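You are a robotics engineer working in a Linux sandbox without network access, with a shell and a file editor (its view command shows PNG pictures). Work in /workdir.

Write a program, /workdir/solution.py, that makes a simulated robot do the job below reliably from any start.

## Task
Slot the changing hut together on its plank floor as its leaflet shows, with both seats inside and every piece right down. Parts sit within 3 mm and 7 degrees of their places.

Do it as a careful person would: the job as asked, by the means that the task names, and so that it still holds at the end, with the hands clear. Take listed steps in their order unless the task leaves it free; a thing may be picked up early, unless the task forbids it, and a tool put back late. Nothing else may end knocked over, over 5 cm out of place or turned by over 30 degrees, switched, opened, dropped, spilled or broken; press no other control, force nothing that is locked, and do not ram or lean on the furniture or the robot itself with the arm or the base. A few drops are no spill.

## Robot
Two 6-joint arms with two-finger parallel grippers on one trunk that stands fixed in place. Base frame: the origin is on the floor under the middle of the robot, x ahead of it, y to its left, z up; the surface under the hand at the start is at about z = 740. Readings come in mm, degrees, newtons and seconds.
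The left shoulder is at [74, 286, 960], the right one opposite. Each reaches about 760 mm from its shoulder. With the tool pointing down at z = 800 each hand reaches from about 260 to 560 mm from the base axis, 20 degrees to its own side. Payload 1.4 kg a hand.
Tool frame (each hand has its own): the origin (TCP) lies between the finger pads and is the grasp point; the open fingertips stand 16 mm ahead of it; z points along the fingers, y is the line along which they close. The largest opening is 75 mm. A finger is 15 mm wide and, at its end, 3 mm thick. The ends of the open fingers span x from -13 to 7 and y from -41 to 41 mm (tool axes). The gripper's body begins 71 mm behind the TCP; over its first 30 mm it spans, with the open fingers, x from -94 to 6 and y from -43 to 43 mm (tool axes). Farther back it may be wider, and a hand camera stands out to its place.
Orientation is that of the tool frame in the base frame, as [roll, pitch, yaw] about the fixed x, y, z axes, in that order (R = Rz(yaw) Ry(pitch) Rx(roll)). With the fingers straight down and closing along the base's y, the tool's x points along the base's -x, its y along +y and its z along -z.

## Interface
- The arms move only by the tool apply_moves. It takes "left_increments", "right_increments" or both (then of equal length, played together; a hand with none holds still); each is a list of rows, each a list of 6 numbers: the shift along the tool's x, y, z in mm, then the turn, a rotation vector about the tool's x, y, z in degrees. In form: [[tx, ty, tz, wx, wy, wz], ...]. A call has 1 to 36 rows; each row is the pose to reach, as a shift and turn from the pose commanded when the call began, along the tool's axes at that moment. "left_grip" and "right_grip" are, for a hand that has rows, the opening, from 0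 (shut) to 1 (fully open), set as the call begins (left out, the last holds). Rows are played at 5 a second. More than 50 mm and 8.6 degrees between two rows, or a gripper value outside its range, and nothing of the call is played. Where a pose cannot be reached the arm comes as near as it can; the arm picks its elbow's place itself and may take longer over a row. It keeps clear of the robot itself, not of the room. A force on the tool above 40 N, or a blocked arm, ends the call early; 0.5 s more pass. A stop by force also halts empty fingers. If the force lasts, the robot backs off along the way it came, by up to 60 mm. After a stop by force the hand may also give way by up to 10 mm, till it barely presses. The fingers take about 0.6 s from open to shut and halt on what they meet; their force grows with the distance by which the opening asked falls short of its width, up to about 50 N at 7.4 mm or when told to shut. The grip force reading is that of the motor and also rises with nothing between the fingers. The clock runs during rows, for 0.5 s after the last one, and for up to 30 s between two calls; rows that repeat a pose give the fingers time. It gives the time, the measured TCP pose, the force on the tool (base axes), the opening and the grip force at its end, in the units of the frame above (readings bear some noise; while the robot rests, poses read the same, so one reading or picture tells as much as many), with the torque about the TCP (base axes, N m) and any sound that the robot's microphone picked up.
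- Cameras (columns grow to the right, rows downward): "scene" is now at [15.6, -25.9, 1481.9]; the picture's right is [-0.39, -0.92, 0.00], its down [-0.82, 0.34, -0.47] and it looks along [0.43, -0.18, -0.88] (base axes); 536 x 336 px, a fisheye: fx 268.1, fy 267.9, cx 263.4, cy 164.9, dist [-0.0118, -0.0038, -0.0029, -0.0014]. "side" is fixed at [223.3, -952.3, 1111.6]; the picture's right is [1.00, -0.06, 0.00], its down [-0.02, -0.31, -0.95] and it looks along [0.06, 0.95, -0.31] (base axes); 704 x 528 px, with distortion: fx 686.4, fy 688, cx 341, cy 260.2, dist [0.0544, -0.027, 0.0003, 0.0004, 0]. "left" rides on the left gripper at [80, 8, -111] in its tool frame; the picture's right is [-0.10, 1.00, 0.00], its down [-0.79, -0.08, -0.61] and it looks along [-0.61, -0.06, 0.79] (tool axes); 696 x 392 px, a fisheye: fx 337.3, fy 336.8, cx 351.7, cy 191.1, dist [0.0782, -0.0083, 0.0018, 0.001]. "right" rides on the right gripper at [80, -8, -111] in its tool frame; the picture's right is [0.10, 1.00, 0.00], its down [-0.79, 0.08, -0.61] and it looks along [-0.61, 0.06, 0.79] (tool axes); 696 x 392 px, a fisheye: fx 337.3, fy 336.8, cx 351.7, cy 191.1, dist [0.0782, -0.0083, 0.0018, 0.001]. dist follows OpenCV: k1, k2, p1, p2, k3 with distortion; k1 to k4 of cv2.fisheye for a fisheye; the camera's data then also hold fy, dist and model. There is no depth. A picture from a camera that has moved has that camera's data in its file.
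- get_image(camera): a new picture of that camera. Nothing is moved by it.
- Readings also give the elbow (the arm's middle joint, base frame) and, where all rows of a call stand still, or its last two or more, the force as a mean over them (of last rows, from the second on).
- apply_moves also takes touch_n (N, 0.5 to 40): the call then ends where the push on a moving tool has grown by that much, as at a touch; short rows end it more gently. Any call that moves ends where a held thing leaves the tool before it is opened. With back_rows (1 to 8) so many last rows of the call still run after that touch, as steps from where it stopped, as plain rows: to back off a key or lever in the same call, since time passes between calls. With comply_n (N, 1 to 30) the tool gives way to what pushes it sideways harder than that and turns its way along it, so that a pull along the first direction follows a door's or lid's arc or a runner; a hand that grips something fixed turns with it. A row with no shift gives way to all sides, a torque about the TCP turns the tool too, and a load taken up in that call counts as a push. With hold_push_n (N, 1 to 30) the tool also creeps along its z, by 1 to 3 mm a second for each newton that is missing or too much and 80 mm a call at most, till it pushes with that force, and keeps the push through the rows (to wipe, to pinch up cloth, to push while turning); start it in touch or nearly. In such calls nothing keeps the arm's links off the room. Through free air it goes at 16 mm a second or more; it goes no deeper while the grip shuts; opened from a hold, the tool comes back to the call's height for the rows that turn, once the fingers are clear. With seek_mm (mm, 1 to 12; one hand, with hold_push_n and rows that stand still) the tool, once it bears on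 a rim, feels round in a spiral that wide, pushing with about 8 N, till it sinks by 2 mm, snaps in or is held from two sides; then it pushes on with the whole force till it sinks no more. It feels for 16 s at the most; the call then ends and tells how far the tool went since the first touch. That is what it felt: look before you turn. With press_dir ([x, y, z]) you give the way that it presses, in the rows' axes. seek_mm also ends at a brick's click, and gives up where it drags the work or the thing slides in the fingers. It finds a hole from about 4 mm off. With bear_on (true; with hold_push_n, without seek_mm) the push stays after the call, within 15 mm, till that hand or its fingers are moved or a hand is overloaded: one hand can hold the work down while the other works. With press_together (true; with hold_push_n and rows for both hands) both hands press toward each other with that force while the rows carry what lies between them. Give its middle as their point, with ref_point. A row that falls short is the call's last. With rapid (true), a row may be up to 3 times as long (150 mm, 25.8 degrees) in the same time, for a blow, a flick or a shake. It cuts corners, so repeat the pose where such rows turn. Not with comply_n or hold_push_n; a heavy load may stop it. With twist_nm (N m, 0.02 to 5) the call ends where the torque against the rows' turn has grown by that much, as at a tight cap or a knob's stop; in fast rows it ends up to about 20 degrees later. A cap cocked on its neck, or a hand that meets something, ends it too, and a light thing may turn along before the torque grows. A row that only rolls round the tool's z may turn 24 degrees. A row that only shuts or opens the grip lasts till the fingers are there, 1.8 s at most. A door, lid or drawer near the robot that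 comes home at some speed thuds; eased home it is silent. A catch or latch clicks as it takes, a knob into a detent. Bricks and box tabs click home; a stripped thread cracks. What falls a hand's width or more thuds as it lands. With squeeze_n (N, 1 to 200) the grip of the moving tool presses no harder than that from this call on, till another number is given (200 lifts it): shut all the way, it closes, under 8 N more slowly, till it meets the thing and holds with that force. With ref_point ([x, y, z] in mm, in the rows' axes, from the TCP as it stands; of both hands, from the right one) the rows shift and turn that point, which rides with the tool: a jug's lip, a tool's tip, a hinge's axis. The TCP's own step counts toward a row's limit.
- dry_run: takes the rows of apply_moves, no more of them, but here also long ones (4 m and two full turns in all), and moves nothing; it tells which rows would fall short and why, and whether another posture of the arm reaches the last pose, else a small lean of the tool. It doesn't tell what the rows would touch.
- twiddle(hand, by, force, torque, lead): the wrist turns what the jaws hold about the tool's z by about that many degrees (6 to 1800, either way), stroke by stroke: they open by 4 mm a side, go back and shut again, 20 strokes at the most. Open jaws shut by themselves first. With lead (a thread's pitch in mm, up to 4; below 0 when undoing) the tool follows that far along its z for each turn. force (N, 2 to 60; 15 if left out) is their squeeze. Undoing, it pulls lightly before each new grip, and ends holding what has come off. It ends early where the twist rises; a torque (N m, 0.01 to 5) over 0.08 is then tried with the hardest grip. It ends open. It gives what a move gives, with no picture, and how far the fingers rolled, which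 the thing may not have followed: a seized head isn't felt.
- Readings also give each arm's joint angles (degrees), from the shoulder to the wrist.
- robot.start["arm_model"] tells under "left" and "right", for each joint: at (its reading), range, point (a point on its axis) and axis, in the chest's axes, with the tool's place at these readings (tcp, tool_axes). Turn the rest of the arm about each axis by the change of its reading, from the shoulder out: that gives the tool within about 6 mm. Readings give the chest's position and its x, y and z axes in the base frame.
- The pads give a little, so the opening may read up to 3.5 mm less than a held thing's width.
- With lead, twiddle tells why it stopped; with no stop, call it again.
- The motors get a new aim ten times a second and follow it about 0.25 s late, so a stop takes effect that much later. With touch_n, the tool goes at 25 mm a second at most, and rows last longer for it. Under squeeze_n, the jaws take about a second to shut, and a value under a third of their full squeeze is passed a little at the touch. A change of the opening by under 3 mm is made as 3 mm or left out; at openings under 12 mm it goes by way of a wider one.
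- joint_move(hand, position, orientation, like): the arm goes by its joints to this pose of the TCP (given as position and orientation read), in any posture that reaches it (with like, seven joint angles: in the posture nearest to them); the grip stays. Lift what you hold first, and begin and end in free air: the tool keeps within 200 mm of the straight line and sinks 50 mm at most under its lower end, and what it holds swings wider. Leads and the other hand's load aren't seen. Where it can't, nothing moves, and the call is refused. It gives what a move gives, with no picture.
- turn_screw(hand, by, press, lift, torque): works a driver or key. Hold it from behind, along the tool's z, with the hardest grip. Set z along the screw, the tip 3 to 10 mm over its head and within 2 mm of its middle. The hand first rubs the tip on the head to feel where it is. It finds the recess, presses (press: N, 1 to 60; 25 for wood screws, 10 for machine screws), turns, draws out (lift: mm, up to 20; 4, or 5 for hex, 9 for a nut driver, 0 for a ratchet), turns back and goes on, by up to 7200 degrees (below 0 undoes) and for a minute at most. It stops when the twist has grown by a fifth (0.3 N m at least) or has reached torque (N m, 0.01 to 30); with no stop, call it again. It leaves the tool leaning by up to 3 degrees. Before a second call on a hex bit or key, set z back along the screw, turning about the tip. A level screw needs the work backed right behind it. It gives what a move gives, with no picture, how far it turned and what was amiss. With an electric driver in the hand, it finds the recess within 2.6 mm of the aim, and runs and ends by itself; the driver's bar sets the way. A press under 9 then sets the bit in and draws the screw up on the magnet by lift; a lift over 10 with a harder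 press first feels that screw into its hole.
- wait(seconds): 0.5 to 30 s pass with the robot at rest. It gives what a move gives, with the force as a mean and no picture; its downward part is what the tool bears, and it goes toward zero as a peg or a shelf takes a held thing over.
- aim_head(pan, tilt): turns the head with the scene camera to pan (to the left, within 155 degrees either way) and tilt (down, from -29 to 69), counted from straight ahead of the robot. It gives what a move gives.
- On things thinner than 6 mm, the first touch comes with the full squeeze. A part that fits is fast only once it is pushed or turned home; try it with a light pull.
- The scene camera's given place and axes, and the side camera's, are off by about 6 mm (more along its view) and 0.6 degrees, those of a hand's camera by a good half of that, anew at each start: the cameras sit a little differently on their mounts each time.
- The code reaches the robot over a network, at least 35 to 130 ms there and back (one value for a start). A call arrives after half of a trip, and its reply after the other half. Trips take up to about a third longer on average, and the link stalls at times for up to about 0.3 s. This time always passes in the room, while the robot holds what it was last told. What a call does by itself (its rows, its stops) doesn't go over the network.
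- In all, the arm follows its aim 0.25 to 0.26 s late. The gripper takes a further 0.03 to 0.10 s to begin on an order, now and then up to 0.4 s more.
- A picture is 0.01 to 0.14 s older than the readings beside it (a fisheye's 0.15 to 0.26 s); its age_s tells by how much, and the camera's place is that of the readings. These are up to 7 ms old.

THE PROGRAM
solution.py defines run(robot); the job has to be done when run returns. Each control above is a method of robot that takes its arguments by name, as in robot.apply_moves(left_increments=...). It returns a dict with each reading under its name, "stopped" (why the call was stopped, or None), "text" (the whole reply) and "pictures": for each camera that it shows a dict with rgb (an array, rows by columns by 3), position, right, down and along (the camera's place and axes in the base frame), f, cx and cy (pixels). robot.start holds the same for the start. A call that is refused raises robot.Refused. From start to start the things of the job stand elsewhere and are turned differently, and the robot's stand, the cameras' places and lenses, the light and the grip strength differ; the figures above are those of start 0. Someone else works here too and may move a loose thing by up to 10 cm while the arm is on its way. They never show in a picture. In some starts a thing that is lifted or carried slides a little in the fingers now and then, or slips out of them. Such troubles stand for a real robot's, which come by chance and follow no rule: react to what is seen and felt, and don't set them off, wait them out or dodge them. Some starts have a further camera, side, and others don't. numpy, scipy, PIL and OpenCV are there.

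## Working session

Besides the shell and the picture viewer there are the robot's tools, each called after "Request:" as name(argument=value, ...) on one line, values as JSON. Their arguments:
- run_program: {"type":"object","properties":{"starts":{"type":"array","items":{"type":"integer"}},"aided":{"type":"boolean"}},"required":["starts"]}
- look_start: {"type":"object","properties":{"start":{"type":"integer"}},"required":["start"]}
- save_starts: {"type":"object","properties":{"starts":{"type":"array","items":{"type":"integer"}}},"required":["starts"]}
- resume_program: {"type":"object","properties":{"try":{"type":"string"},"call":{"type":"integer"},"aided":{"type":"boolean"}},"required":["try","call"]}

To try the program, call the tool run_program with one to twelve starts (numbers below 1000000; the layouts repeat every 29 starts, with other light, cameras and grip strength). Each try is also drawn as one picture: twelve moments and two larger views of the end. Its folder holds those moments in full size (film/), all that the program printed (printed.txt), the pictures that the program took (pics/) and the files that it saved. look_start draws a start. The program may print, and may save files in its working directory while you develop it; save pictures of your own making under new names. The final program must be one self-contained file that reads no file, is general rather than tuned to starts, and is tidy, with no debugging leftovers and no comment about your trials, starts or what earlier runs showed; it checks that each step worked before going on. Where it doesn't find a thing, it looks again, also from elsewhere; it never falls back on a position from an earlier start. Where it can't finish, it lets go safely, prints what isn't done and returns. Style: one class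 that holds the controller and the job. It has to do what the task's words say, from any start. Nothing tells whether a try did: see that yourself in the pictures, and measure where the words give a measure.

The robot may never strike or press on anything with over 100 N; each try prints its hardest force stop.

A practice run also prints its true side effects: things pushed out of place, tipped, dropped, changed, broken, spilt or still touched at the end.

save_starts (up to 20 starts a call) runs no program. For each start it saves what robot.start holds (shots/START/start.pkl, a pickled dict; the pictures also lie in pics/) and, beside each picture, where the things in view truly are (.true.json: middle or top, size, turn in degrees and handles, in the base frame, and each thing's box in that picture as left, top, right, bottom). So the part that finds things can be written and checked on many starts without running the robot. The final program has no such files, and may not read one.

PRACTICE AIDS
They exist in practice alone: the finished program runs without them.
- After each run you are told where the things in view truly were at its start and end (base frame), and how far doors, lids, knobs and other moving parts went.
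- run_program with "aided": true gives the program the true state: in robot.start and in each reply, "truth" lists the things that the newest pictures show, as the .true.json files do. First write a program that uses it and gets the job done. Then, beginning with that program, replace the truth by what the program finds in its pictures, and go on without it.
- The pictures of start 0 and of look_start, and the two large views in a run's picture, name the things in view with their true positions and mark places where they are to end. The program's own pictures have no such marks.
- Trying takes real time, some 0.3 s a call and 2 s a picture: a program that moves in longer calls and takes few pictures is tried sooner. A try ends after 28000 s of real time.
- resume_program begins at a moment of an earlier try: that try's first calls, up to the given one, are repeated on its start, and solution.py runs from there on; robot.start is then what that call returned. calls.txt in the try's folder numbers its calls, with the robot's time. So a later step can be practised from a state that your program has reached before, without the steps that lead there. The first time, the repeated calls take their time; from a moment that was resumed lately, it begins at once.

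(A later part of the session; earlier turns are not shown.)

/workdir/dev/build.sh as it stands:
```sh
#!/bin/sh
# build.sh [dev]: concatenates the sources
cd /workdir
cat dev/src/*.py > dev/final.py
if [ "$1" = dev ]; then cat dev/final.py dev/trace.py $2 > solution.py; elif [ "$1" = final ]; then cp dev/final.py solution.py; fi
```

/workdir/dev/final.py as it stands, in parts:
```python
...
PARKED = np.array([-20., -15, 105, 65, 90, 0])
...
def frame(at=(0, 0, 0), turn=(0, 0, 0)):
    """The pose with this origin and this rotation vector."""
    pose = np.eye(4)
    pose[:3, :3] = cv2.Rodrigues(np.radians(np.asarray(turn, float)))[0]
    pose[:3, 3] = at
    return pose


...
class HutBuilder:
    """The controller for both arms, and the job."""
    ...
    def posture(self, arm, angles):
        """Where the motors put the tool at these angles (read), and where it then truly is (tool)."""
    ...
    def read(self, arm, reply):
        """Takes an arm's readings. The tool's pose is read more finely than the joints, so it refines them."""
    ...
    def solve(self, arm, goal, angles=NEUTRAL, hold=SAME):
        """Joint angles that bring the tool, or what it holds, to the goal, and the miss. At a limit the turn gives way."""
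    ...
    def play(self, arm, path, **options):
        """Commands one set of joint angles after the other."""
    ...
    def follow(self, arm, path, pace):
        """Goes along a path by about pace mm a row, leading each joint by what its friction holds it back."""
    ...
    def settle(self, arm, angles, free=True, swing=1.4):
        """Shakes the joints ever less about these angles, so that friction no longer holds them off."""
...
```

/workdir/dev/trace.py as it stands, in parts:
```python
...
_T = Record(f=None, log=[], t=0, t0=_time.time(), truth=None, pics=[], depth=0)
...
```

```bash
cd /workdir; cat > dev/joints.py <<'EOF'
# joints.py RUN: per call, joint command path (IK of chained increments) vs measured
import sys,pickle
exec(open('/workdir/dev/final.py').read())
np.set_printoptions(precision=2, suppress=True, linewidth=220, floatmode="fixed")
def load(run):
    L=pickle.load(open(f'/workdir/runs/{run}/log.pkl','rb'))
    k=HutBuilder(Record(start=L['start'])); k.base=np.eye(4)
    out=[]
    for a in k.arms: a.low=a.low-30; a.high=a.high+30; a.cmd=k.posture(a,a.angles).read; a.q=a.angles
    for e in L['log']:
        if e['kind']!='call' or e['name']!='apply_moves': continue
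        for a in k.arms:
            rows=e['args'].get(a.name+'_increments')
            if rows is None: continue
            before=a.angles; path=[a.q]
            for r in rows:
                T=a.cmd@frame(r[:3],r[3:]); path.append(k.solve(a,T,path[-1])[0])
            a.cmd=T; a.q=path[-1]; k.read(a,e['r'])
            p=k.posture(a,a.angles)
            w=np.r_[e['r'][a.name+'_wrist_force'],np.array(e['r'][a.name+'_wrist_torque'])]
            tau=p.rates[:3].T@w[:3]*180/np.pi/1000+p.rates[3:].T@w[3:]
            out.append(dict(n=e['n'],arm=a.name,path=np.array(path),before=before,after=a.angles,tau=tau,t=e['r']['time'],loads=p.terms[3:,6:12].T@np.ones(3),gap=a.gap))
    return k,out
if __name__=='__main__':
    k,out=load(sys.argv[1])
    for o in out:
        if int(sys.argv[2])<=o['n']<=int(sys.argv[3]):
            P=o['path']
            print(o['n'],o['arm'][0],len(P)-1,'want',P[-1]-o['before'],'err',o['after']-P[-1],'tau',o['tau'])
    pickle.dump(out,open('/tmp/joints.pkl','wb'))
EOF
python dev/joints.py 010_start25 100 210
```

```text
100 l 3 want [ 0.38  0.19 -0.42  0.13  0.37  0.09] err [-0.12 -0.27  0.18 -0.05 -0.31 -0.07] tau [-0.26  0.46  0.68  0.27  0.11 -0.04]
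101 l 13 want [-20.27  11.11 -25.14  26.42   9.07  17.84] err [ 0.07 -0.23  0.32 -0.37 -0.16 -0.23] tau [ 0.55  0.60  1.05  0.56 -0.23 -0.05]
102 r 3 want [-0.08 -0.76 -0.45  0.13 -0.16  0.23] err [ 0.07  0.72 -0.01  0.34  0.11 -0.23] tau [ 0.02  1.37  1.90  1.18 -0.03  0.13]
103 r 12 want [-36.14 -32.96  40.93  -9.57 -33.32 -24.77] err [ 0.25  0.02  0.41 -0.27  0.73  0.38] tau [-0.05 -0.47 -1.00 -0.55 -0.01 -0.10]
104 l 21 want [-0.07  0.23 -0.32  0.37  0.16  0.23] err [ 0.16  0.24  0.10  0.00  0.02 -0.04] tau [-0.47 -0.22 -1.06 -0.76  0.15  0.02]
106 l 3 want [-0.16 -0.24 -0.10 -0.00 -0.02  0.04] err [ 0.14  0.23  0.11  0.01  0.02 -0.05] tau [ 0.12 -0.03 -0.52 -0.41 -0.08  0.06]
107 l 12 want [-2.07  9.50 -1.24 -9.10 -0.66 -1.75] err [ 0.19 -0.36  0.59  0.31  0.00  0.01] tau [ 0.04 -0.07  0.55  0.50  0.04 -0.01]
108 l 21 want [-0.19  0.36 -0.59 -0.31 -0.00 -0.01] err [ 0.08  0.25 -0.14  0.24 -0.13 -0.05] tau [-0.14 -0.37 -1.10 -0.71  0.02  0.01]
109 l 3 want [-0.08 -0.25  0.14 -0.24  0.13  0.05] err [ 0.09  0.23 -0.14  0.24  0.08 -0.05] tau [ 0.15 -0.07 -0.73 -0.57 -0.13  0.08]
110 l 8 want [-0.11 -2.54 -2.45  4.54 -0.00  0.05] err [ 0.12  0.69  0.06 -0.27 -0.01 -0.04] tau [-0.19  0.19 -0.60 -0.58  0.10 -0.01]
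111 l 15 want [ 26.54  31.13 -55.74  31.46  11.02  25.46] err [ 0.25 -1.39  1.72 -0.56 -0.48 -0.14] tau [ 0.61 -1.12 -1.58 -1.23 -0.21  0.15]
112 l 21 want [-0.25  1.39 -1.72  0.56  0.48  0.14] err [ 0.15 -0.15 -0.61  0.27 -0.01  0.14] tau [ 0.46 -2.26 -2.36 -1.56 -0.07  0.25]
115 l 6 want [-0.54  2.12  0.19 -0.91 -0.22 -0.07] err [ 0.23 -0.59  0.15 -0.11  0.03  0.09] tau [ 0.09 -1.51 -1.87 -1.40  0.01  0.17]
116 l 21 want [-0.23  0.59 -0.15  0.11 -0.03 -0.09] err [ 0.12 -0.22 -0.40 -0.23 -0.24  0.08] tau [-0.12 -0.31 -0.28 -0.18  0.03 -0.01]
117 l 5 want [-0.12  0.33  0.44  0.43  0.32 -0.08] err [ 0.09 -0.29 -0.15  0.37 -0.32  0.10] tau [-0.14  0.65  1.41  1.39 -0.02 -0.20]
118 l 21 want [-0.09  0.30  0.15 -0.37  0.32 -0.10] err [ 0.13  0.05  0.48 -0.83 -0.30  0.17] tau [ 0.26  1.57  1.63  1.04 -0.12 -0.10]
119 l 5 want [-0.14 -0.12 -0.91  1.24  0.36 -0.22] err [ 0.08  0.11  0.39 -0.56 -0.36  0.22] tau [ 0.10  1.09  1.24  0.86 -0.10 -0.05]
120 l 21 want [-0.08 -0.11 -0.39  0.56  0.36 -0.22] err [ 0.14 -0.09 -0.79  0.58 -0.10  0.20] tau [ 0.19 -1.19 -1.57 -1.25 -0.08  0.17]
121 l 5 want [-0.15  0.12  1.22 -1.09  0.04 -0.24] err [ 0.07 -0.14  0.14  0.25 -0.13  0.16] tau [-0.00  1.03  1.57  1.31 -0.02 -0.17]
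122 l 21 want [-0.07  0.14 -0.15 -0.24  0.13 -0.16] err [ 0.12  0.29  0.16 -0.63 -0.23  0.14] tau [-0.01  0.25 -0.16 -0.38 -0.04  0.10]
123 l 5 want [-0.11 -0.48 -0.41  0.98  0.26 -0.13] err [ 0.02  0.47  0.23 -0.82 -0.26  0.13] tau [ 0.42 -0.66 -1.82 -1.88 -0.14  0.31]
124 l 21 want [-0.02 -0.47 -0.23  0.82  0.26 -0.13] err [ 0.07  0.06  0.26 -0.18 -0.26  0.15] tau [-0.10  1.98  2.82  2.29 -0.03 -0.26]
125 l 5 want [-0.05 -0.04 -0.43  0.13  0.29 -0.16] err [ 0.06  0.01 -0.13 -0.06 -0.30  0.17] tau [ 0.36 -0.02 -0.36 -0.44 -0.15  0.10]
126 l 21 want [-0.06 -0.01  0.13  0.06  0.30 -0.17] err [ 0.01  0.06  0.59 -0.52 -0.08  0.15] tau [ 0.21  0.42  0.86  0.80 -0.08 -0.02]
127 l 5 want [ 0.04 -0.05 -0.85  0.66  0.01 -0.14] err [ 0.01  0.10 -0.07  0.10 -0.03  0.15] tau [ 0.19  1.11  1.76  1.53 -0.04 -0.19]
128 l 21 want [-0.01 -0.10  0.07 -0.10  0.03 -0.15] err [ 0.03 -0.04  0.52 -0.51 -0.12  0.08] tau [ 0.20  0.28  0.08 -0.08 -0.08  0.01]
131 l 6 want [ 0.03 -0.12  1.84 -1.86  0.05 -0.19] err [-0.08  0.13 -0.12 -0.02 -0.18  0.09] tau [-0.30  1.94  2.78  2.22  0.09 -0.27]
132 l 21 want [ 0.08 -0.13  0.12  0.02  0.18 -0.09] err [ 0.02  0.10  0.77 -0.85 -0.20  0.06] tau [ 0.56 -1.77 -2.86 -2.40 -0.19  0.32]
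133 l 6 want [-0.01  0.04  0.78 -0.85  0.20 -0.06] err [-0.06 -0.04 -0.47  0.53 -0.15  0.06] tau [ 0.19 -1.41 -1.60 -1.09  0.00  0.09]
134 l 21 want [ 0.06  0.04  0.47 -0.53  0.15 -0.06] err [ 0.03 -0.31  0.11 -0.04 -0.15  0.05] tau [ 0.07 -1.00 -1.08 -0.67 -0.01  0.07]
137 l 3 want [-0.03  0.31 -0.11  0.04  0.15 -0.05] err [ 0.04 -0.32  0.12 -0.03 -0.15  0.06] tau [-0.02 -0.93 -0.96 -0.61  0.01  0.10]
138 l 12 want [ 2.51 -6.33  0.28  7.28  1.01  2.54] err [-0.33  0.51 -0.07 -0.38 -0.16 -0.05] tau [ 0.10  0.06 -0.57 -0.75 -0.03  0.14]
141 l 3 want [ 0.33 -0.51  0.07  0.38  0.16  0.05] err [-0.31  0.50 -0.05 -0.36 -0.16 -0.04] tau [-0.49  0.60  0.57  0.31  0.13 -0.05]
142 l 15 want [-37.34 -18.72  27.33   1.05 -20.36 -34.00] err [ 0.00  0.55  0.13 -0.22  0.14  0.28] tau [ 0.12 -0.07 -0.83 -0.81 -0.02  0.02]
143 r 3 want [-0.25 -0.02 -0.41  0.27 -0.73 -0.38] err [ 0.02 -0.09  0.46 -0.33  0.50  0.37] tau [-0.19  0.33  0.09 -0.11  0.18 -0.03]
144 r 8 want [ 20.04 -19.03  23.80 -31.67  12.64  45.51] err [-0.62  0.23  0.03  0.45 -0.55 -0.63] tau [-0.15  0.07 -0.03 -0.03  0.05 -0.03]
145 l 21 want [-0.00 -0.55 -0.14  0.23 -0.14 -0.28] err [ 0.10 -0.05  0.27 -0.13  0.08  0.12] tau [ 0.14  0.40  0.56  0.30 -0.08  0.02]
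147 l 3 want [-0.10  0.05 -0.27  0.13 -0.08 -0.12] err [ 0.13 -0.05  0.26 -0.14  0.07  0.14] tau [-0.29  0.52  0.80  0.47  0.12 -0.04]
148 l 12 want [ -0.43   5.04   5.66 -11.01  -0.01  -0.57] err [ 0.27 -0.29  0.01  0.22  0.06  0.04] tau [ 0.44 -0.19 -0.52 -0.31 -0.21  0.04]
149 l 21 want [-0.27  0.29 -0.01 -0.21 -0.06 -0.04] err [ 0.04  0.19  0.35 -0.09  0.06  0.03] tau [-0.12 -0.28 -0.85 -0.61  0.09  0.03]
150 l 3 want [-0.04 -0.19 -0.35  0.09 -0.06 -0.03] err [ 0.10  0.17  0.39 -0.13  0.06  0.06] tau [ 0.33 -0.49 -1.16 -0.82 -0.11  0.04]
151 l 8 want [-0.09 -1.66 -3.66  4.69 -0.10 -0.04] err [-0.07  0.88  0.07  0.13  0.00  0.02] tau [ 0.16  0.69  0.05 -0.39 -0.03  0.06]
152 l 15 want [ 25.43  24.73 -47.32  23.41   3.67  25.24] err [ 0.05 -0.75  0.31 -0.25 -0.29 -0.47] tau [-0.15  1.62  2.61  2.67  0.08 -0.36]
153 l 21 want [-0.05  0.76 -0.32  0.26  0.29  0.47] err [ 0.12  0.24 -0.70  0.13  0.00  0.18] tau [-0.05 -1.05 -1.19 -1.00 -0.05  0.10]
156 l 6 want [-0.14  1.53  0.29  0.14 -0.53 -0.14] err [ 0.02 -0.32  0.57  0.12  0.14  0.14] tau [-0.02 -0.35 -0.49 -0.46  0.01  0.04]
157 l 21 want [-0.02  0.32 -0.57 -0.12 -0.14 -0.14] err [ 0.11 -0.06  0.11 -0.51 -0.05  0.05] tau [ 0.09  0.48  0.45  0.30 -0.00 -0.03]
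158 l 5 want [-0.12  0.12 -0.15  0.70  0.05 -0.00] err [ 0.09  0.03 -0.16  0.33 -0.06 -0.03] tau [ 0.12 -0.73 -1.14 -1.17 -0.06  0.13]
159 l 21 want [-0.09 -0.03  0.15 -0.33  0.06  0.03] err [ 0.07 -0.33  1.36 -1.07 -0.03  0.16] tau [-0.08  0.73  1.01  0.93  0.08 -0.11]
160 l 5 want [-0.06  0.53 -2.05  1.47  0.01 -0.19] err [ 0.06 -0.55  0.67 -0.32 -0.04  0.18] tau [ 0.39  2.12  2.43  2.03 -0.06 -0.23]
161 l 21 want [-0.06  0.55 -0.67  0.32  0.04 -0.18] err [ 0.05 -0.07  0.51 -0.19 -0.06  0.15] tau [-0.15  1.73  2.13  1.90  0.11 -0.23]
162 l 5 want [-0.04  0.02 -0.41 -0.06  0.07 -0.17] err [ 0.10 -0.02  1.01 -0.53 -0.10  0.20] tau [ 0.25 -0.03 -0.19 -0.26 -0.07  0.06]
163 l 21 want [-0.10  0.03 -1.03  0.54  0.10 -0.20] err [ 0.07 -0.29 -1.06  0.34 -0.07 -0.02] tau [-0.25 -0.15  0.34  0.65  0.07 -0.08]
164 l 5 want [-0.07  0.36  1.92 -0.75  0.07  0.11] err [ 0.08 -0.19 -0.91  0.40 -0.12 -0.07] tau [ 0.14  1.47  2.39  2.51  0.02 -0.25]
165 l 21 want [-0.08  0.20  0.90 -0.39  0.12  0.07] err [ 0.07 -0.36  0.29 -0.48 -0.05  0.13] tau [-0.32 -0.58 -1.18 -1.34  0.05  0.15]
168 l 6 want [-0.30  1.45 -0.58  0.08 -0.33 -0.42] err [ 0.10 -0.15  0.30 -0.57  0.13 -0.01] tau [ 0.11 -0.90 -1.37 -1.37 -0.12  0.21]
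169 l 21 want [-0.10  0.15 -0.30  0.57 -0.13  0.01] err [ 0.14 -0.01  0.30 -0.68  0.10  0.12] tau [-0.62 -2.74 -3.28 -2.81  0.09  0.25]
170 l 5 want [-0.14 -0.57  2.66 -1.70 -0.10 -0.11] err [ 0.13 -1.62  1.64 -0.90  0.10  0.09] tau [-0.12 -1.79 -1.65 -1.01 -0.06  0.13]
171 l 21 want [-0.13  1.62 -1.65  0.91 -0.10 -0.09] err [ 0.01 -1.03  0.59 -0.49 -0.16  0.04] tau [-0.65 -3.15 -3.51 -2.68  0.01  0.31]
174 l 3 want [-0.01  1.03 -0.59  0.49  0.16 -0.04] err [-0.01 -1.04  0.90 -0.56 -0.18  0.03] tau [-0.27 -1.06 -0.87 -0.46  0.03  0.06]
175 l 12 want [ 0.58 -3.82 -5.18  7.22  0.19  0.70] err [-0.27  0.40 -2.42  0.87 -0.21  0.03] tau [-0.31  0.41  1.30  1.74  0.16 -0.21]
178 l 3 want [ 0.27 -0.40  2.42 -0.87  0.21 -0.03] err [-0.22  0.47 -0.89  0.68 -0.12  0.12] tau [-0.29 -0.88 -1.20 -1.16  0.05  0.08]
179 l 16 want [-31.78 -29.34  51.27 -23.45  -3.48 -32.03] err [ 0.03 -0.03  0.32  0.49  0.16  0.42] tau [ 0.41  0.38  0.22  0.00 -0.18  0.08]
180 r 3 want [ 0.62 -0.23 -0.03 -0.45  0.55  0.63] err [-0.42  0.10  0.21  0.27 -0.46 -0.60] tau [-0.15 -0.11 -0.19 -0.07  0.04 -0.03]
181 r 7 want [13.56  5.33 -5.04 -5.07  7.71 12.52] err [-0.43  0.01  0.57  0.42 -0.43 -0.21] tau [-0.34  0.44  0.58  0.27  0.13 -0.08]
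182 l 21 want [-0.03  0.03 -0.32 -0.49 -0.16 -0.42] err [ 0.01  0.22 -0.02  0.14 -0.14  0.00] tau [-0.09 -0.64 -1.25 -0.80  0.00  0.06]
184 l 3 want [-0.01 -0.22  0.02 -0.14  0.14 -0.00] err [-0.04  0.18  0.04  0.12 -0.13  0.03] tau [-0.57 -0.66 -1.63 -1.15  0.18  0.01]
185 l 12 want [ -0.20   4.70   5.69 -11.29   0.01  -0.17] err [ 0.11 -0.28 -0.19  0.37 -0.00  0.17] tau [ 0.28  0.74  1.19  0.73 -0.09  0.03]
186 l 21 want [-0.11  0.28  0.19 -0.37  0.00 -0.17] err [ 0.01  0.15 -0.16  0.35 -0.08  0.08] tau [ 0.07 -0.35 -0.67 -0.46 -0.07  0.01]
187 l 3 want [-0.01 -0.15  0.16 -0.35  0.08 -0.08] err [ 0.05  0.15 -0.16  0.36 -0.09  0.05] tau [ 0.05 -0.33 -0.64 -0.37 -0.03 -0.01]
188 l 7 want [-0.02 -1.74 -2.85  4.08  0.04 -0.03] err [ 0.06  0.81  0.20 -0.11 -0.00  0.06] tau [ 0.01 -0.38 -1.19 -0.92 -0.01  0.03]
189 l 14 want [ 25.39  10.39 -19.98  10.24   4.03  25.03] err [ 0.30 -0.54  1.52 -0.37 -0.23  0.03] tau [ 0.08  0.79  1.42  1.10 -0.04 -0.17]
190 l 21 want [-0.30  0.54 -1.52  0.37  0.23 -0.03] err [ 0.11  0.08  0.57 -0.19 -0.16  0.09] tau [ 0.22  0.38  0.27  0.06 -0.11  0.04]
193 l 6 want [-0.33  0.43  0.97 -1.90 -0.09 -0.48] err [ 0.19 -0.01  0.27 -0.01 -0.12  0.05] tau [-0.23  0.91  0.88  0.40  0.07 -0.03]
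194 l 21 want [-0.19  0.01 -0.27  0.01  0.12 -0.05] err [ 0.16  0.21 -0.21 -0.09 -0.03  0.07] tau [ 0.04  0.15 -0.36 -0.49 -0.01  0.01]
195 l 5 want [-0.20 -0.28  0.41  0.13 -0.05 -0.06] err [ 0.11  0.29  0.26 -0.06 -0.06  0.05] tau [ 0.01  1.16  1.78  1.20  0.00 -0.08]
196 l 21 want [-0.10 -0.29 -0.26  0.07  0.06 -0.05] err [ 0.17  0.28 -0.24  0.02 -0.03  0.16] tau [-0.14  0.51  0.60  0.33  0.04 -0.06]
199 l 21 want [-0.13 -0.24  0.19  0.12  0.06 -0.22] err [ 0.11  0.20 -0.09 -0.09 -0.14  0.22] tau [ 0.15  0.09 -0.46 -0.56 -0.03  0.08]
202 l 6 want [-0.10  0.21  1.42 -1.57  0.21 -0.17] err [ 0.05 -0.18  0.18 -0.05 -0.17  0.14] tau [ 0.00  0.71  1.03  0.67 -0.02 -0.05]
203 l 21 want [-0.05  0.18 -0.18  0.05  0.17 -0.14] err [ 0.06  0.25  0.28 -0.46 -0.15  0.15] tau [-0.16  0.31  0.36  0.20  0.05 -0.01]
204 l 5 want [-0.05  0.11  0.91 -1.10  0.15 -0.15] err [ 0.04 -0.07 -0.53  0.66 -0.15  0.14] tau [ 0.31 -0.51 -0.45 -0.20 -0.05  0.01]
205 l 21 want [-0.04  0.07  0.53 -0.65  0.15 -0.14] err [ 0.08 -0.05 -0.62  0.60 -0.21  0.05] tau [-0.07 -0.95 -1.17 -0.64 -0.01  0.10]
208 l 3 want [-0.08  0.05  0.62 -0.60  0.21 -0.05] err [ 0.01 -0.06 -0.57  0.48 -0.26  0.02] tau [-0.02 -0.92 -1.50 -1.00 -0.01  0.15]
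209 l 12 want [ 0.65 -3.81 -6.13 10.16  0.34  0.64] err [-0.09  0.41  0.57 -0.22 -0.23  0.18] tau [-0.55 -1.06 -2.24 -1.80  0.07  0.16]
```

```bash
cd /workdir; cat > /tmp/a.py <<'EOF'
import sys; sys.argv=['x']
exec(open('/workdir/dev/joints.py').read().split("if __name__")[0])
k,out=load('010_start25')
L=pickle.load(open('/workdir/runs/010_start25/log.pkl','rb'))
byn={(o['n'],o['arm']):o for o in out}
last={}
for e in L['log']:
    if e['kind']!='call': continue
    for a in k.arms:
        k.read(a,e['r']); o=byn.get((e['n'],a.name))
        still=o is None or np.abs(np.diff(o['path'],axis=0)).max()<.01
        if still and a.name in last and np.abs(a.angles-last[a.name]).max()>.12:
            print(e['n'],a.name[0],'own' if o else '   ','drift',a.angles-last[a.name],'q',a.angles.round(0), e['args'].get(a.name+'_grip'))
        last[a.name]=a.angles
for n in (112,116,118,120,122,124,126,128,159,161,163,175):
    o=byn[(n,'left')]; print(n,o['after'].round(0),o['t'])
print(byn[(175,'left')]['path']-byn[(175,'left')]['path'][-1])
print(byn[(163,'left')]['path']-byn[(163,'left')]['path'][-1])
EOF
python /tmp/a.py; sed -n '112,130p;155,178p' runs/010_start25/calls.txt | tr '\n' ';'
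```

```text
3 r     drift [-0.03  0.03 -0.01  0.02 -0.19 -0.02] q [-20.00 -15.00 105.00  66.00  90.00   0.00] None
53 r own drift [-0.02 -0.06 -0.00  0.52 -0.33  0.10] q [ 38.00  63.00  52.00  58.00  80.00 -49.00] 0.4
66 r own drift [-0.14 -0.01  0.01  0.01 -0.05 -0.07] q [ 36.00  19.00 133.00  22.00  81.00 -54.00] 0.0
96 r own drift [ 0.00 -0.02  0.06 -0.21 -0.01  0.01] q [ 33.00  54.00  71.00  50.00  84.00 -54.00] 0.4
102 r own drift [ 0.01  0.03 -0.47  0.49 -0.08 -0.00] q [ 32.00  49.00  67.00  60.00  84.00 -55.00] 1.0
109 l own drift [ 0.01 -0.02  0.00  0.00  0.21  0.00] q [ 23.00  27.00 104.00  21.00  99.00  19.00] 0.0
174 l own drift [-0.02 -0.01  0.31 -0.08 -0.02 -0.00] q [39.00 64.00 35.00 74.00 93.00 38.00] 0.17333333333333334
178 l own drift [ 0.04  0.07  1.53 -0.19  0.09  0.09] q [39.00 61.00 29.00 82.00 93.00 38.00] 0.36
208 l own drift [-0.07 -0.01  0.05 -0.12 -0.05 -0.03] q [32.00 47.00 67.00 57.00 92.00 31.00] 0.17333333333333334
221 r own drift [-0.01  0.01 -0.02  0.44  0.00  0.02] q [ -4.00  50.00  69.00  62.00  70.00 -92.00] 0.0
255 r own drift [ 0.01  0.01 -0.07  0.33 -0.02 -0.02] q [  7.00  35.00  80.00  63.00  80.00 -81.00] 0.25333333333333335
296 r own drift [ 0.06 -0.01 -0.01 -0.41 -0.02  0.01] q [ 42.00  45.00  75.00  53.00  82.00 -46.00] 0.17333333333333334
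309 l own drift [-0.06 -0.05 -0.00  0.03  0.25 -0.08] q [ 24.00   5.00 143.00   3.00 100.00  20.00] 0.0
112 [ 49.00  57.00  45.00  57.00 110.00  45.00] 286.7
116 [ 49.00  58.00  45.00  56.00 109.00  45.00] 294.9
118 [ 49.00  59.00  46.00  55.00 109.00  45.00] 301.2
120 [ 49.00  59.00  44.00  57.00 110.00  45.00] 307.6
122 [ 49.00  59.00  45.00  55.00 109.00  45.00] 314.0
124 [ 49.00  59.00  45.00  56.00 109.00  45.00] 320.3
126 [ 49.00  59.00  45.00  56.00 110.00  45.00] 326.9
128 [ 49.00  59.00  45.00  56.00 110.00  45.00] 333.2
159 [39.00 64.00 32.00 77.00 93.00 38.00] 405.6
161 [39.00 65.00 31.00 78.00 93.00 38.00] 412.0
163 [39.00 64.00 29.00 78.00 93.00 38.00] 418.4
175 [39.00 61.00 27.00 82.00 92.00 38.00] 445.4
[[-0.57  4.86  4.28 -6.66 -0.01 -0.73]
 [-0.34  4.94  3.04 -5.58  0.02 -0.36]
 [-0.22  5.04  1.82 -4.38  0.07 -0.17]
 [-0.14  3.70  0.39 -2.89  0.09 -0.10]
 [-0.07  3.22 -0.39 -1.87  0.07 -0.01]
 [ 0.00  2.45 -0.59 -1.25  0.05  0.08]
 [ 0.07  1.58  0.09 -0.75  0.04  0.18]
 [ 0.14  0.72  0.05 -0.29  0.01  0.28]
 [ 0.21 -0.14 -0.01  0.16 -0.01  0.38]
 [ 0.26 -0.75 -0.05  0.46 -0.02  0.45]
 [ 0.19 -1.01 -0.07  0.60 -0.01  0.48]
 [ 0.19 -1.01 -0.07  0.60 -0.01  0.48]
 [ 0.00  0.00  0.00  0.00  0.00  0.00]]
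[[-0.00 -0.01  0.02 -0.01 -0.00  0.00]
 [-0.49 -1.82  1.25  0.98 -0.84 -0.84]
 [-0.48 -1.77  1.23  0.95 -0.82 -0.82]
 [ 0.46  1.71 -1.16 -0.95  0.80  0.80]
 [ 0.45  1.66 -1.14 -0.92  0.77  0.77]
 [-0.44 -1.63  1.12  0.88 -0.75 -0.75]
 [-0.43 -1.58  1.10  0.85 -0.73 -0.73]
 [ 0.41  1.52 -1.03 -0.85  0.71  0.71]
 [ 0.40  1.47 -1.01 -0.81  0.68  0.68]
 [-0.39 -1.43  0.99  0.78 -0.66 -0.66]
 [-0.37 -1.39  0.97  0.74 -0.64 -0.64]
 [ 0.36  1.32 -0.89 -0.75  0.62  0.62]
 [ 0.35  1.28 -0.87 -0.71  0.60  0.60]
 [-0.34 -1.24  0.86  0.67 -0.57 -0.57]
 [-0.32 -1.20  0.84  0.64 -0.55 -0.55]
 [ 0.31  1.13 -0.76 -0.64  0.53  0.53]
 [ 0.30  1.09 -0.74 -0.60  0.51  0.51]
 [-0.28 -1.05  0.73  0.57 -0.49 -0.49]
 [-0.27 -1.01  0.70  0.54 -0.46 -0.46]
 [ 0.26  0.94 -0.63 -0.53  0.44  0.44]
 [ 0.24  0.90 -0.61 -0.50  0.42  0.42]
 [ 0.00  0.00  0.00  0.00  0.00  0.00]]
112 286.7 s apply_moves;113 286.8 s get_image;114 286.9 s get_image;115 290.0 s apply_moves;116 294.9 s apply_moves;117 296.5 s apply_moves;118 301.2 s apply_moves;119 302.8 s apply_moves;120 307.6 s apply_moves;121 309.2 s apply_moves;122 314.0 s apply_moves;123 315.5 s apply_moves;124 320.3 s apply_moves;125 322.1 s apply_moves;126 326.9 s apply_moves;127 328.4 s apply_moves;128 333.2 s apply_moves;129 333.3 s get_image;130 333.4 s get_image;155 391.1 s get_image;156 394.3 s apply_moves;157 399.1 s apply_moves;158 400.6 s apply_moves;159 405.6 s apply_moves;160 407.2 s apply_moves;161 412.0 s apply_moves;162 413.6 s apply_moves;163 418.4 s apply_moves;164 420.1 s apply_moves;165 424.9 s apply_moves;166 425.0 s get_image;167 425.0 s get_image;168 428.3 s apply_moves;169 433.1 s apply_moves;170 434.6 s apply_moves;171 439.4 s apply_moves;172 439.5 s get_image;173 439.5 s get_image;174 442.4 s apply_moves;175 445.4 s apply_moves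;176 445.5 s get_image;177 445.5 s get_image;178 448.7 s apply_moves;
```

```bash
cd /workdir; for f in 2 3 4 5; do echo "== e$f"; cat dev/e$f.py | cut -c1-200; done; ls runs/00[4-7]*; head -c 2500 runs/006_start15/printed.txt
```

```text
== e2
def run(robot):
    b=Bot(robot); K={h:Kin(robot.start,h) for h in('left','right')}
    F=np.array([360,20,762.])
    b.move('left',tool([250,400,980])); b.move('right',tool([250,-400,980]))
    b.pic('scene','all')
    def go(h,tag,t,dist,**k):
        T=view(h,F+t,dist,**k)
        q,e=K[h].ik(T)
        if e>0.01: print('skip',tag,k,T[:3,3],q,e); return
        U=b.cmd[h].copy(); zz=max(U[2,3],T[2,3],905)
        U[2,3]=zz; V=T.copy(); V[2,3]=zz
        if K[h].ik(U)[1]>0.01 or K[h].ik(V)[1]>0.01: print('skip2',tag,k); return
        b.move(h,U,hold=0); b.move(h,V,hold=0); r=b.move(h,T,hold=2)
        if 'out of reach' in r['text']: print('OOR',tag)
        b.pic(h,tag); print(tag,k,T[:3,3],r[h+'_position'])
    h='right'
    go(h,'floor',[0,0,0],260,pitch=-10)
    go(h,'floor',[40,0,0],180,pitch=-12)
    go(h,'floor',[40,-40,0],160,pitch=-12)
    go(h,'floor',[40,40,0],160,pitch=-12)
    go(h,'floor',[-60,-50,0],160,pitch=-15)
    go(h,'floor',[-60,50,0],160,pitch=-15)
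    go(h,'floor',[0,0,0],200,pitch=25)
    go(h,'floor',[50,-30,0],165,yaw=80,pitch=0)
    go(h,'floor',[-40,-30,0],165,yaw=80,pitch=10)
    go(h,'gable',[60,170,45],200,yaw=90,pitch=40)
    go(h,'gable',[60,170,65],170,yaw=80,pitch=40)
    go(h,'door',[-55,170,20],170,yaw=85,pitch=35)
    go(h,'wall',[68,-245,30],210,pitch=35)
    go(h,'wall',[115,-245,30],210,pitch=15)
    go(h,'wall',[90,-245,30],210,pitch=-15)
    go(h,'roof',[-38,-245,20],230,pitch=-15)
    go(h,'roof',[-38,-245,20],230,yaw=80,pitch=30)
    go(h,'seat',[-144,-136,0],170,yaw=30,pitch=10)
    go(h,'seat',[-144,-136,0],170,yaw=90,pitch=25)
    b.move(h,T_(b.cmd[h][:3,:3],b.cmd[h][:3,3]+[0,0,100]));b.move('right',tool([250,-400,980]))
    h='left'
    go(h,'rack',[-20,230,0],270,pitch=-10)
    go(h,'rack',[-90,230,0],180,pitch=-15)
    go(h,'fence',[-135,230,15],170,pitch=15)
    go(h,'flag',[-55,305,20],160,pitch=30)
    go(h,'flag',[-55,305,20],170,yaw=-80,pitch=30)
    go(h,'gable',[60,270,50],200,yaw=-90,pitch=40)
    go(h,'gable',[60,220,50],220,pitch=0)
    b.move(h,T_(b.cmd[h][:3,:3],b.cmd[h][:3,3]+[0,0,40]))
    b.save()
== e3
def run(robot):
    b=Bot(robot); K={h:Kin(robot.start,h) for h in('left','right')}
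    b.move('left',tool([250,400,980]))
    h='right'; k=K[h]
    out=[]
    def rec(tag,qc,r):
        out.append((tag,np.array(qc),np.array(r[h+'_joint angles'])[J],pose(r,h),np.array(r[h+'_wrist_force']),r['time']))
    for T in (tool([350,-60,900],pitch=10),tool([480,-120,930],pitch=30)):
        q0,e=k.ik(T); r=b.move(h,T,hold=2); rec('start',q0,r)
        for i in range(2): rec('wait',q0,robot.wait(seconds=2))
        seq=np.r_[np.arange(0,3.01,.3),np.arange(2.7,-3.01,-.3),np.arange(-2.7,0.01,.3)]
        for sg in (np.array([1,1,-1,1,1,1.]),np.array([1,1,1,-1,-1,1.])):
            for d in seq:
                q=q0+d*sg
                r=b.move(h,k.fk(q),hold=0); rec('step',q,r)
            rec('wait',q,robot.wait(seconds=2))
    pickle.dump(out,open('out.pkl','wb'))
== e4
def run(robot):
    t0=time.time()
    b=Bot(robot); K={h:Kin(robot.start,h) for h in('left','right')}
    b.move('left',tool([250,400,980]))
    h='right'; k=K[h]; rng=np.random.default_rng(0)
    DB=np.array([.35,1.3,.9,.7,.6,.6])
    T=tool([400,-80,890],pitch=15); q0,e=k.ik(T); b.move(h,T,hold=2)
    out={}
    A=k.fk(q0,True)[2]; sg=np.array([1,1,-np.sign(A[1]@A[2]),-np.sign(A[1]@A[3]),1,-np.sign(A[0]@A[5])]); print(sg)
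    modes={'plain':None}
    for A0,A1,n,per in((2,.5,12,1),(3,.5,20,1),(2,.8,30,1),(1.5,1.5,16,1),(2,.5,24,2),(1.4,.7,24,2),(4,.5,30,1)):
        modes[(A0,A1,n,per)]=[a*(1 if (i//per)%2 else -1) for i,a in enumerate(np.linspace(A0,A1,n))]
    for m,seq in modes.items():
        E=[]
        for i in range(12):
            q=q0+rng.uniform(-.8,.8,6)
            Ts=[k.fk(q+a*DB*sg) for a in (seq or [])]+[k.fk(q)]
            r=play(b,h,Ts); qm=qread(k,r,h)
            tip=lambda T:(T@[0,0,100,1])[:3]
            E.append(np.r_[qm-q,tip(pose(r,h))-tip(k.fk(q))])
        E=np.array(E); print(m,'\n mean',E.mean(0),'\n std ',E.std(0),round(time.time()-t0))
    # repeated run-ups
    for n,d in((4,10),(10,10),(3,20)):
        E=[]
        for i in range(10):
            Tt=T.copy(); Tt[:3,3]+=rng.uniform(-2,2,3); q,_=k.ik(Tt,q0)
            U=Tt.copy();U[2,3]+=d; qu,_=k.ik(U,q0); dq=q-qu
            s=np.where(np.abs(dq)>.1,np.sign(dq),1); qu=q-s*np.maximum(np.abs(dq),1.)
            Ts=[k.fk(qu-s*DB)]*3+[k.fk(qu+(q-qu)*f+s*DB) for f in np.linspace(0,1,n+1)]
            r=play(b,h,Ts); qm=qread(k,r,h)
            E.append(np.r_[qm-q,tip(pose(r,h))-tip(k.fk(q))])
        E=np.array(E); print('runup',n,d,dq,'\n mean',E.mean(0),'\n std ',E.std(0),round(time.time()-t0))
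== e5
def run(robot):
    b=Bot(robot); K={h:Kin(robot.start,h) for h in('left','right')}
    F=np.array([410,-30,762.])
    def go(h,T,fine=False,**k):
        q,e=K[h].ik(T)
        if e>0.01: print('unreach',h,T[:3,3],q,e)
        r=b.move(h,T,**k)
        if 'out of reach' in r['text'] or r['stopped']:
            print('OOR',h,T[:3,3],[x for x in r['text'].split('\n') if 'reach' in x]); b.cmd[h]=pose(r,h); settle(b,K[h],h,b.cmd[h])
        elif fine: settle(b,K[h],h,T)
        return r
    def pick(h,T,tag,grip=.4):
        go(h,up(T,60),True,grip=grip); go(h,T,True,step=10); b.pic(h,tag+' open')
        r=b.move(h,b.cmd[h],grip=0,hold=3); print(tag,r[h+'_finger_gap'],r[h+'_grip_force'],r[h+'_position']); b.pic(h,tag+' shut')
        go(h,up(T,40),step=5); b.pic(h,tag+' lifted')
    go('left',tool([280,330,980])); go('right',tool([280,-330,980]))
    obs=view('right',[400,30,860],200,yaw=85,pitch=55,off=27)
    go('right',up(obs,40)); go('right',obs)
    # the left gripper from two sides
    for yaw,g in((0,1),(0,0),(-90,1),(-90,.04)):
        go('left',tool([400,150,960],yaw=yaw),grip=g); go('left',tool([400,45 if yaw==0 else 110,830],yaw=yaw),True); b.pic('right','grip'); b.pic('left','own'); b.pic('side','grip')
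        go('left',tool([400,100,950],yaw=yaw))
    n=0
    for tag,p,yaw,pitch,zs in(('flag',[-55,292,35],0,0,870),('fence',[-135,180,22],-90,0,865),('door',[-55,170,40],0,0,875),('gable',[60,170,88],0,10,915)):
        T=tool(F+p,yaw=yaw,pitch=pitch)
        go('left',up(T,940-T[2,3])); pick('left',T,tag); go('left',up(T,950-T[2,3]))
        for y2 in ((0,) if tag!='flag' else(0,-90)):
            go('left',tool([400,60,950],yaw=y2,pitch=pitch)); go('left',tool([400,(30 if tag!='gable' else 45) if y2==0 else 110,zs],yaw=y2,pitch=pitch),True)
            b.pic('right',tag); b.pic('left',tag+' own')
        go('left',tool([400,100,980],pitch=20)); go('left',tool([300+n*50,450,980],pitch=20)); go('left',tool([300+n*50,450,800 if tag!='gable' else 865],pitch=20)); go('left',b.cmd['left'],grip=1); g
        n+=1
    go('right',up(obs,60)); go('right',tool([350,-300,950]))
    obs=view('left',[400,-70,860],230,yaw=-85,pitch=55,off=27)
    go('left',up(obs,120)); go('left',up(obs,30))
    n=0
    for tag,p,yaw,zs in(('seat',[-123,-115,5],93,880),('doorway',[68,-245,52],90,920),('wall',[115,-245,52],90,920),('roof',[-38,-215,40],90,940)):
        T=tool(F+p,yaw=yaw)
        go('right',up(T,900-T[2,3])); pick('right',T,tag,.6); go('right',up(T,910-T[2,3]))
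        go('right',tool([400,-200,930],yaw=0)); go('right',tool([400,-70 if tag!='roof' else -110,zs],yaw=0),True)
        b.pic('left',tag); b.pic('right',tag+' own')
        if tag=='roof':
            go('right',tool([400,-130,990],yaw=90,pitch=15),True); b.pic('left',tag); b.pic('side',tag)
            go('right',tool([400,-150,1010],yaw=90,pitch=60),True); b.pic('left',tag); b.pic('side',tag)
            go('right',tool([400,-130,1010],yaw=0,roll=50),True); b.pic('left',tag); b.pic('side',tag)
            break
        go('right',tool([350,-300,930])); go('right',tool([330,-470-n*15,930])); go('right',tool([330,-470-n*15,780 if tag=='seat' else 830])); go('right',b.cmd['right'],grip=1); go('right',tool([330,
        n+=1
    b.save()
runs/004_start15:
calls.txt
film.png
log.pkl
printed.txt
solution.py

runs/005_start15:
calls.txt
film.png
out.pkl
printed.txt
solution.py

runs/005_start25:
calls.txt
film.png
out.pkl
printed.txt
solution.py

runs/006_start15:
calls.txt
film.png
printed.txt
solution.py

runs/007_start15:
calls.txt
film.png
printed.txt
solution.py
plain 
 mean [ 0.05 -0.52  0.39 -0.03 -0.28  0.04 -1.76  0.91  1.64] 
 std  [0.16 0.43 0.46 0.54 0.34 0.44 4.12 3.52 4.39] 8
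Traceback (most recent call last):
  File "solution.py", line 105, in run
    r=play(b,h,Ts); qm=qread(k,r,h)
  File "solution.py", line 79, in play
    r=b.r.apply_moves(**{h+'_increments':rows},**k)
Refused: row 2 steps farther than a row can; nothing moved
```

```bash
cd /workdir; cat runs/007_start15/printed.txt | cut -c1-120 | head -40; python - <<'EOF'
import pickle,numpy as np
np.set_printoptions(precision=2, suppress=True, linewidth=220, floatmode="fixed")
o=pickle.load(open('/workdir/runs/005_start15/out.pkl','rb'))
st=[i for i,x in enumerate(o) if x[0]=='start']
i0=st[1]; q0=o[i0][1]; print(q0)
for x in o[i0:i0+46]: print(x[0][:2],x[1]-q0,x[2]-q0,x[4],x[5])
EOF
```

```text
[ 1.  1. -1. -1.  1.  1.]
plain 
 mean [ 0.08 -0.58  0.23 -0.09 -0.19  0.01 -0.31  1.55  2.9 ] 
 std  [0.16 0.44 0.52 0.47 0.31 0.43 4.54 3.58 4.85] 7
(2, 0.5, 12, 1) 
 mean [-0.07 -0.07  0.29 -0.07 -0.15 -0.12 -1.3  -0.81 -0.97] 
 std  [0.24 0.25 0.23 0.12 0.19 0.3  0.97 1.95 1.46] 27
(3, 0.5, 20, 1) 
 mean [-0.02  0.09  0.2  -0.07 -0.07 -0.04 -1.17 -0.6  -1.62] 
 std  [0.11 0.14 0.2  0.13 0.08 0.08 1.17 0.75 0.96] 57
(2, 0.8, 30, 1) 
 mean [-0.08  0.04  0.09  0.01 -0.07  0.02 -0.57 -0.62 -0.77] 
 std  [0.11 0.16 0.17 0.1  0.17 0.17 0.81 0.83 0.71] 98
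(1.5, 1.5, 16, 1) 
 mean [-0.05  0.18  0.13 -0.07 -0.06 -0.05 -0.85 -0.71 -1.91] 
 std  [0.17 0.31 0.19 0.18 0.19 0.18 1.76 1.86 2.5 ] 123
(2, 0.5, 24, 2) 
 mean [-0.04  0.1   0.13  0.03 -0.06 -0.07 -1.14 -0.84 -1.35] 
 std  [0.05 0.12 0.1  0.1  0.09 0.07 0.72 0.44 0.75] 158
(1.4, 0.7, 24, 2) 
 mean [-0.05  0.19 -0.02  0.07 -0.12 -0.02 -0.84 -0.35 -1.37] 
 std  [0.07 0.07 0.09 0.09 0.09 0.08 0.79 0.41 0.54] 190
Traceback (most recent call last):
  File "solution.py", line 105, in run
    r=play(b,h,Ts); qm=qread(k,r,h)
  File "solution.py", line 79, in play
    r=b.r.apply_moves(**{h+'_increments':rows},**k)
Refused: row 2 steps farther than a row can; nothing moved
[ 25.64  25.20  87.04  40.27 102.50  22.58]
st [0.00 0.00 0.00 0.00 0.00 0.00] [ 0.26 -1.00  0.66  0.83 -0.50  0.52] [-6.30 -2.90 -1.00] 79.7
wa [0.00 0.00 0.00 0.00 0.00 0.00] [ 0.16 -1.00  0.56  0.83 -0.50  0.52] [-5.80 -2.00 -0.40] 82.3
wa [0.00 0.00 0.00 0.00 0.00 0.00] [ 0.16 -1.00  0.56  0.83 -0.50  0.52] [-5.70 -2.50 -1.30] 84.9
st [0.00 0.00 0.00 0.00 0.00 0.00] [ 0.16 -1.00  0.56  0.83 -0.50  0.52] [-5.90 -3.40 -0.80] 85.6
st [ 0.30  0.30 -0.30  0.30  0.30  0.30] [ 0.36 -1.00  0.56  0.73 -0.40  0.52] [-4.70 -2.80 -0.70] 86.4
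st [ 0.60  0.60 -0.60  0.60  0.60  0.60] [ 0.46 -0.20  0.16  0.73 -0.10  0.52] [-6.50 -4.20 -2.20] 87.1
st [ 0.90  0.90 -0.90  0.90  0.90  0.90] [ 0.46  0.00 -0.04  0.73  0.10  0.52] [-4.80 -4.60 -1.50] 87.9
st [ 1.20  1.20 -1.20  1.20  1.20  1.20] [ 0.66  0.40 -0.64  0.83  0.40  0.62] [-5.50 -5.10 -3.10] 88.7
st [ 1.50  1.50 -1.50  1.50  1.50  1.50] [ 0.96  0.40 -0.64  0.83  0.50  0.82] [-6.50 -4.60 -0.40] 89.4
st [ 1.80  1.80 -1.80  1.80  1.80  1.80] [ 1.26  0.70 -0.74  1.03  0.80  1.02] [-6.80 -5.10 -2.70] 90.2
st [ 2.10  2.10 -2.10  2.10  2.10  2.10] [ 1.66  1.30 -1.34  1.53  1.20  1.32] [-5.50 -5.30 -1.70] 91.1
st [ 2.40  2.40 -2.40  2.40  2.40  2.40] [ 1.86  1.30 -1.34  1.53  1.50  1.52] [-5.20 -4.20 -1.60] 91.9
st [ 2.70  2.70 -2.70  2.70  2.70  2.70] [ 2.16  1.60 -1.64  2.03  1.70  1.72] [-7.20 -5.40 -2.30] 92.7
st [ 3.00  3.00 -3.00  3.00  3.00  3.00] [ 2.36  1.70 -1.64  2.23  2.00  2.02] [-8.00 -5.90 -2.70] 93.4
st [ 2.70  2.70 -2.70  2.70  2.70  2.70] [ 2.36  1.70 -1.64  2.23  2.10  2.02] [-7.60 -5.80 -2.20] 94.2
st [ 2.40  2.40 -2.40  2.40  2.40  2.40] [ 2.26  1.60 -1.64  2.23  2.00  2.02] [-4.40 -2.90 -0.80] 95.0
st [ 2.10  2.10 -2.10  2.10  2.10  2.10] [ 2.16  1.70 -1.64  2.23  2.00  2.02] [-4.40 -1.60 -1.70] 96.0
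st [ 1.80  1.80 -1.80  1.80  1.80  1.80] [ 2.06  1.60 -1.64  2.13  2.00  2.02] [1.30 0.80 0.40] 96.7
st [ 1.50  1.50 -1.50  1.50  1.50  1.50] [ 1.96  1.60 -1.64  2.13  2.00  1.92] [-0.10  1.40  0.40] 97.5
st [ 1.20  1.20 -1.20  1.20  1.20  1.20] [ 1.36  1.60 -1.34  1.63  1.60  1.62] [5.50 4.00 1.50] 98.2
st [ 0.90  0.90 -0.90  0.90  0.90  0.90] [ 1.26  1.60 -1.34  1.43  1.30  1.32] [4.20 3.70 0.50] 99.0
st [ 0.60  0.60 -0.60  0.60  0.60  0.60] [ 1.16  1.60 -1.34  1.43  1.30  1.22] [3.80 3.20 0.70] 99.8
st [ 0.30  0.30 -0.30  0.30  0.30  0.30] [ 0.66  1.50 -1.24  1.23  0.80  0.92] [5.60 3.60 1.60] 100.5
st [0.00 0.00 0.00 0.00 0.00 0.00] [ 0.56  1.40 -0.64  0.63  0.70  0.62] [6.70 5.50 0.30] 101.3
st [-0.30 -0.30  0.30 -0.30 -0.30 -0.30] [ 0.06  1.20 -0.44  0.33  0.30  0.32] [7.40 5.30 1.20] 102.0
st [-0.60 -0.60  0.60 -0.60 -0.60 -0.60] [-0.14  0.90 -0.24  0.33 -0.00  0.12] [7.20 4.10 1.90] 102.8
st [-0.90 -0.90  0.90 -0.90 -0.90 -0.90] [-0.34  0.60 -0.04  0.13 -0.20 -0.28] [7.30 5.30 0.60] 103.8
st [-1.20 -1.20  1.20 -1.20 -1.20 -1.20] [-0.64  0.30  0.26 -0.07 -0.60 -0.58] [6.70 4.50 1.70] 104.5
st [-1.50 -1.50  1.50 -1.50 -1.50 -1.50] [-0.94  0.00  0.76 -0.57 -0.80 -0.88] [7.80 4.50 1.50] 105.5
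st [-1.80 -1.80  1.80 -1.80 -1.80 -1.80] [-1.24 -0.40  1.06 -1.17 -0.90 -1.18] [7.70 5.40 1.50] 106.2
st [-2.10 -2.10  2.10 -2.10 -2.10 -2.10] [-1.74 -0.70  1.56 -1.47 -1.50 -1.48] [7.40 4.00 1.30] 107.0
st [-2.40 -2.40  2.40 -2.40 -2.40 -2.40] [-1.84 -0.70  1.56 -1.47 -1.70 -1.58] [7.40 5.10 0.20] 107.8
st [-2.70 -2.70  2.70 -2.70 -2.70 -2.70] [-2.14 -1.60  2.56 -2.37 -1.90 -1.88] [6.90 4.30 0.90] 108.5
st [-3.00 -3.00  3.00 -3.00 -3.00 -3.00] [-2.34 -1.70  2.56 -2.47 -2.00 -2.08] [6.30 3.80 1.60] 109.5
st [-2.70 -2.70  2.70 -2.70 -2.70 -2.70] [-2.44 -1.70  2.56 -2.47 -2.10 -2.18] [6.20 3.50 0.90] 110.2
st [-2.40 -2.40  2.40 -2.40 -2.40 -2.40] [-2.34 -1.70  2.56 -2.47 -2.10 -2.18] [4.80 2.70 1.50] 111.0
st [-2.10 -2.10  2.10 -2.10 -2.10 -2.10] [-2.14 -1.70  2.56 -2.37 -2.00 -2.18] [ 0.60 -0.20 -0.80] 111.8
st [-1.80 -1.80  1.80 -1.80 -1.80 -1.80] [-2.14 -1.70  2.56 -2.47 -2.00 -2.08] [ 0.50  0.10 -0.60] 112.5
st [-1.50 -1.50  1.50 -1.50 -1.50 -1.50] [-1.94 -1.70  2.46 -2.27 -2.00 -2.08] [-5.60 -3.50 -2.80] 113.3
st [-1.20 -1.20  1.20 -1.20 -1.20 -1.20] [-1.44 -1.60  2.36 -2.07 -1.70 -1.78] [-6.50 -3.80 -2.50] 114.1
st [-0.90 -0.90  0.90 -0.90 -0.90 -0.90] [-1.34 -1.60  2.36 -2.07 -1.50 -1.68] [-4.80 -3.60 -2.10] 114.8
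st [-0.60 -0.60  0.60 -0.60 -0.60 -0.60] [-1.04 -1.60  1.96 -1.57 -1.30 -1.28] [-6.20 -4.40 -2.10] 115.7
st [-0.30 -0.30  0.30 -0.30 -0.30 -0.30] [-0.74 -1.60  1.86 -1.57 -1.00 -1.08] [-7.10 -4.30 -2.20] 116.5
st [-0.00 -0.00  0.00  0.00  0.00  0.00] [-0.34 -1.20  1.26 -0.97 -0.70 -0.88] [-7.10 -4.40 -1.10] 117.2
wa [-0.00 -0.00  0.00  0.00  0.00  0.00] [-0.34 -1.20  1.16 -0.77 -0.60 -0.78] [-7.10 -5.00 -2.10] 119.9
st [0.00 0.00 0.00 0.00 0.00 0.00] [-0.34 -1.20  1.16 -0.77 -0.60 -0.78] [-6.50 -5.30 -2.20] 120.6
```

```bash
cd /workdir; cat > dev/e7.py <<'EOF'


def dev_run(b):
    out=[]
    for arm in b.arms:
        b.follow(arm, list(np.linspace(arm.aim, PARKED, 20)), 28)
    arm=b.arms[0]
    def rec(tag,q):
        r=_T.last; out.append((tag,q,arm.angles,np.array(r['left_wrist_force']),np.array(r['left_wrist_torque']),r['time']))
    q0=np.array([49,50,45,64,109,45.])
    b.follow(arm,list(np.linspace(arm.aim,q0,30)),28)
    b.settle(arm,q0,False); rec('settled',q0)
    for j in (1,2,3):
        for d in list(np.arange(0,.61,.1))+list(np.arange(.5,-.61,-.1))+list(np.arange(-.5,.01,.1)):
            q=q0+d*np.eye(6)[j]; b.play(arm,[q]*3); rec(f'small{j}',q)
    for j in (1,2,3):
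        for d in list(np.arange(0,2.61,.2))+list(np.arange(2.4,-2.61,-.2)):
            q=q0+d*np.eye(6)[j]; b.play(arm,[q]*2); rec(f'big{j}',q)
        b.settle(arm,q0,False); rec('settled',q0)
    for i in range(6):
        b.settle(arm,q0,False); rec('settled',q0)
        b.play(arm,[q0]*2); rec('after',q0)
    _pickle.dump(out,open('out.pkl','wb'))
EOF
dev/build.sh dev dev/e7.py
```

```text
(no output)
```

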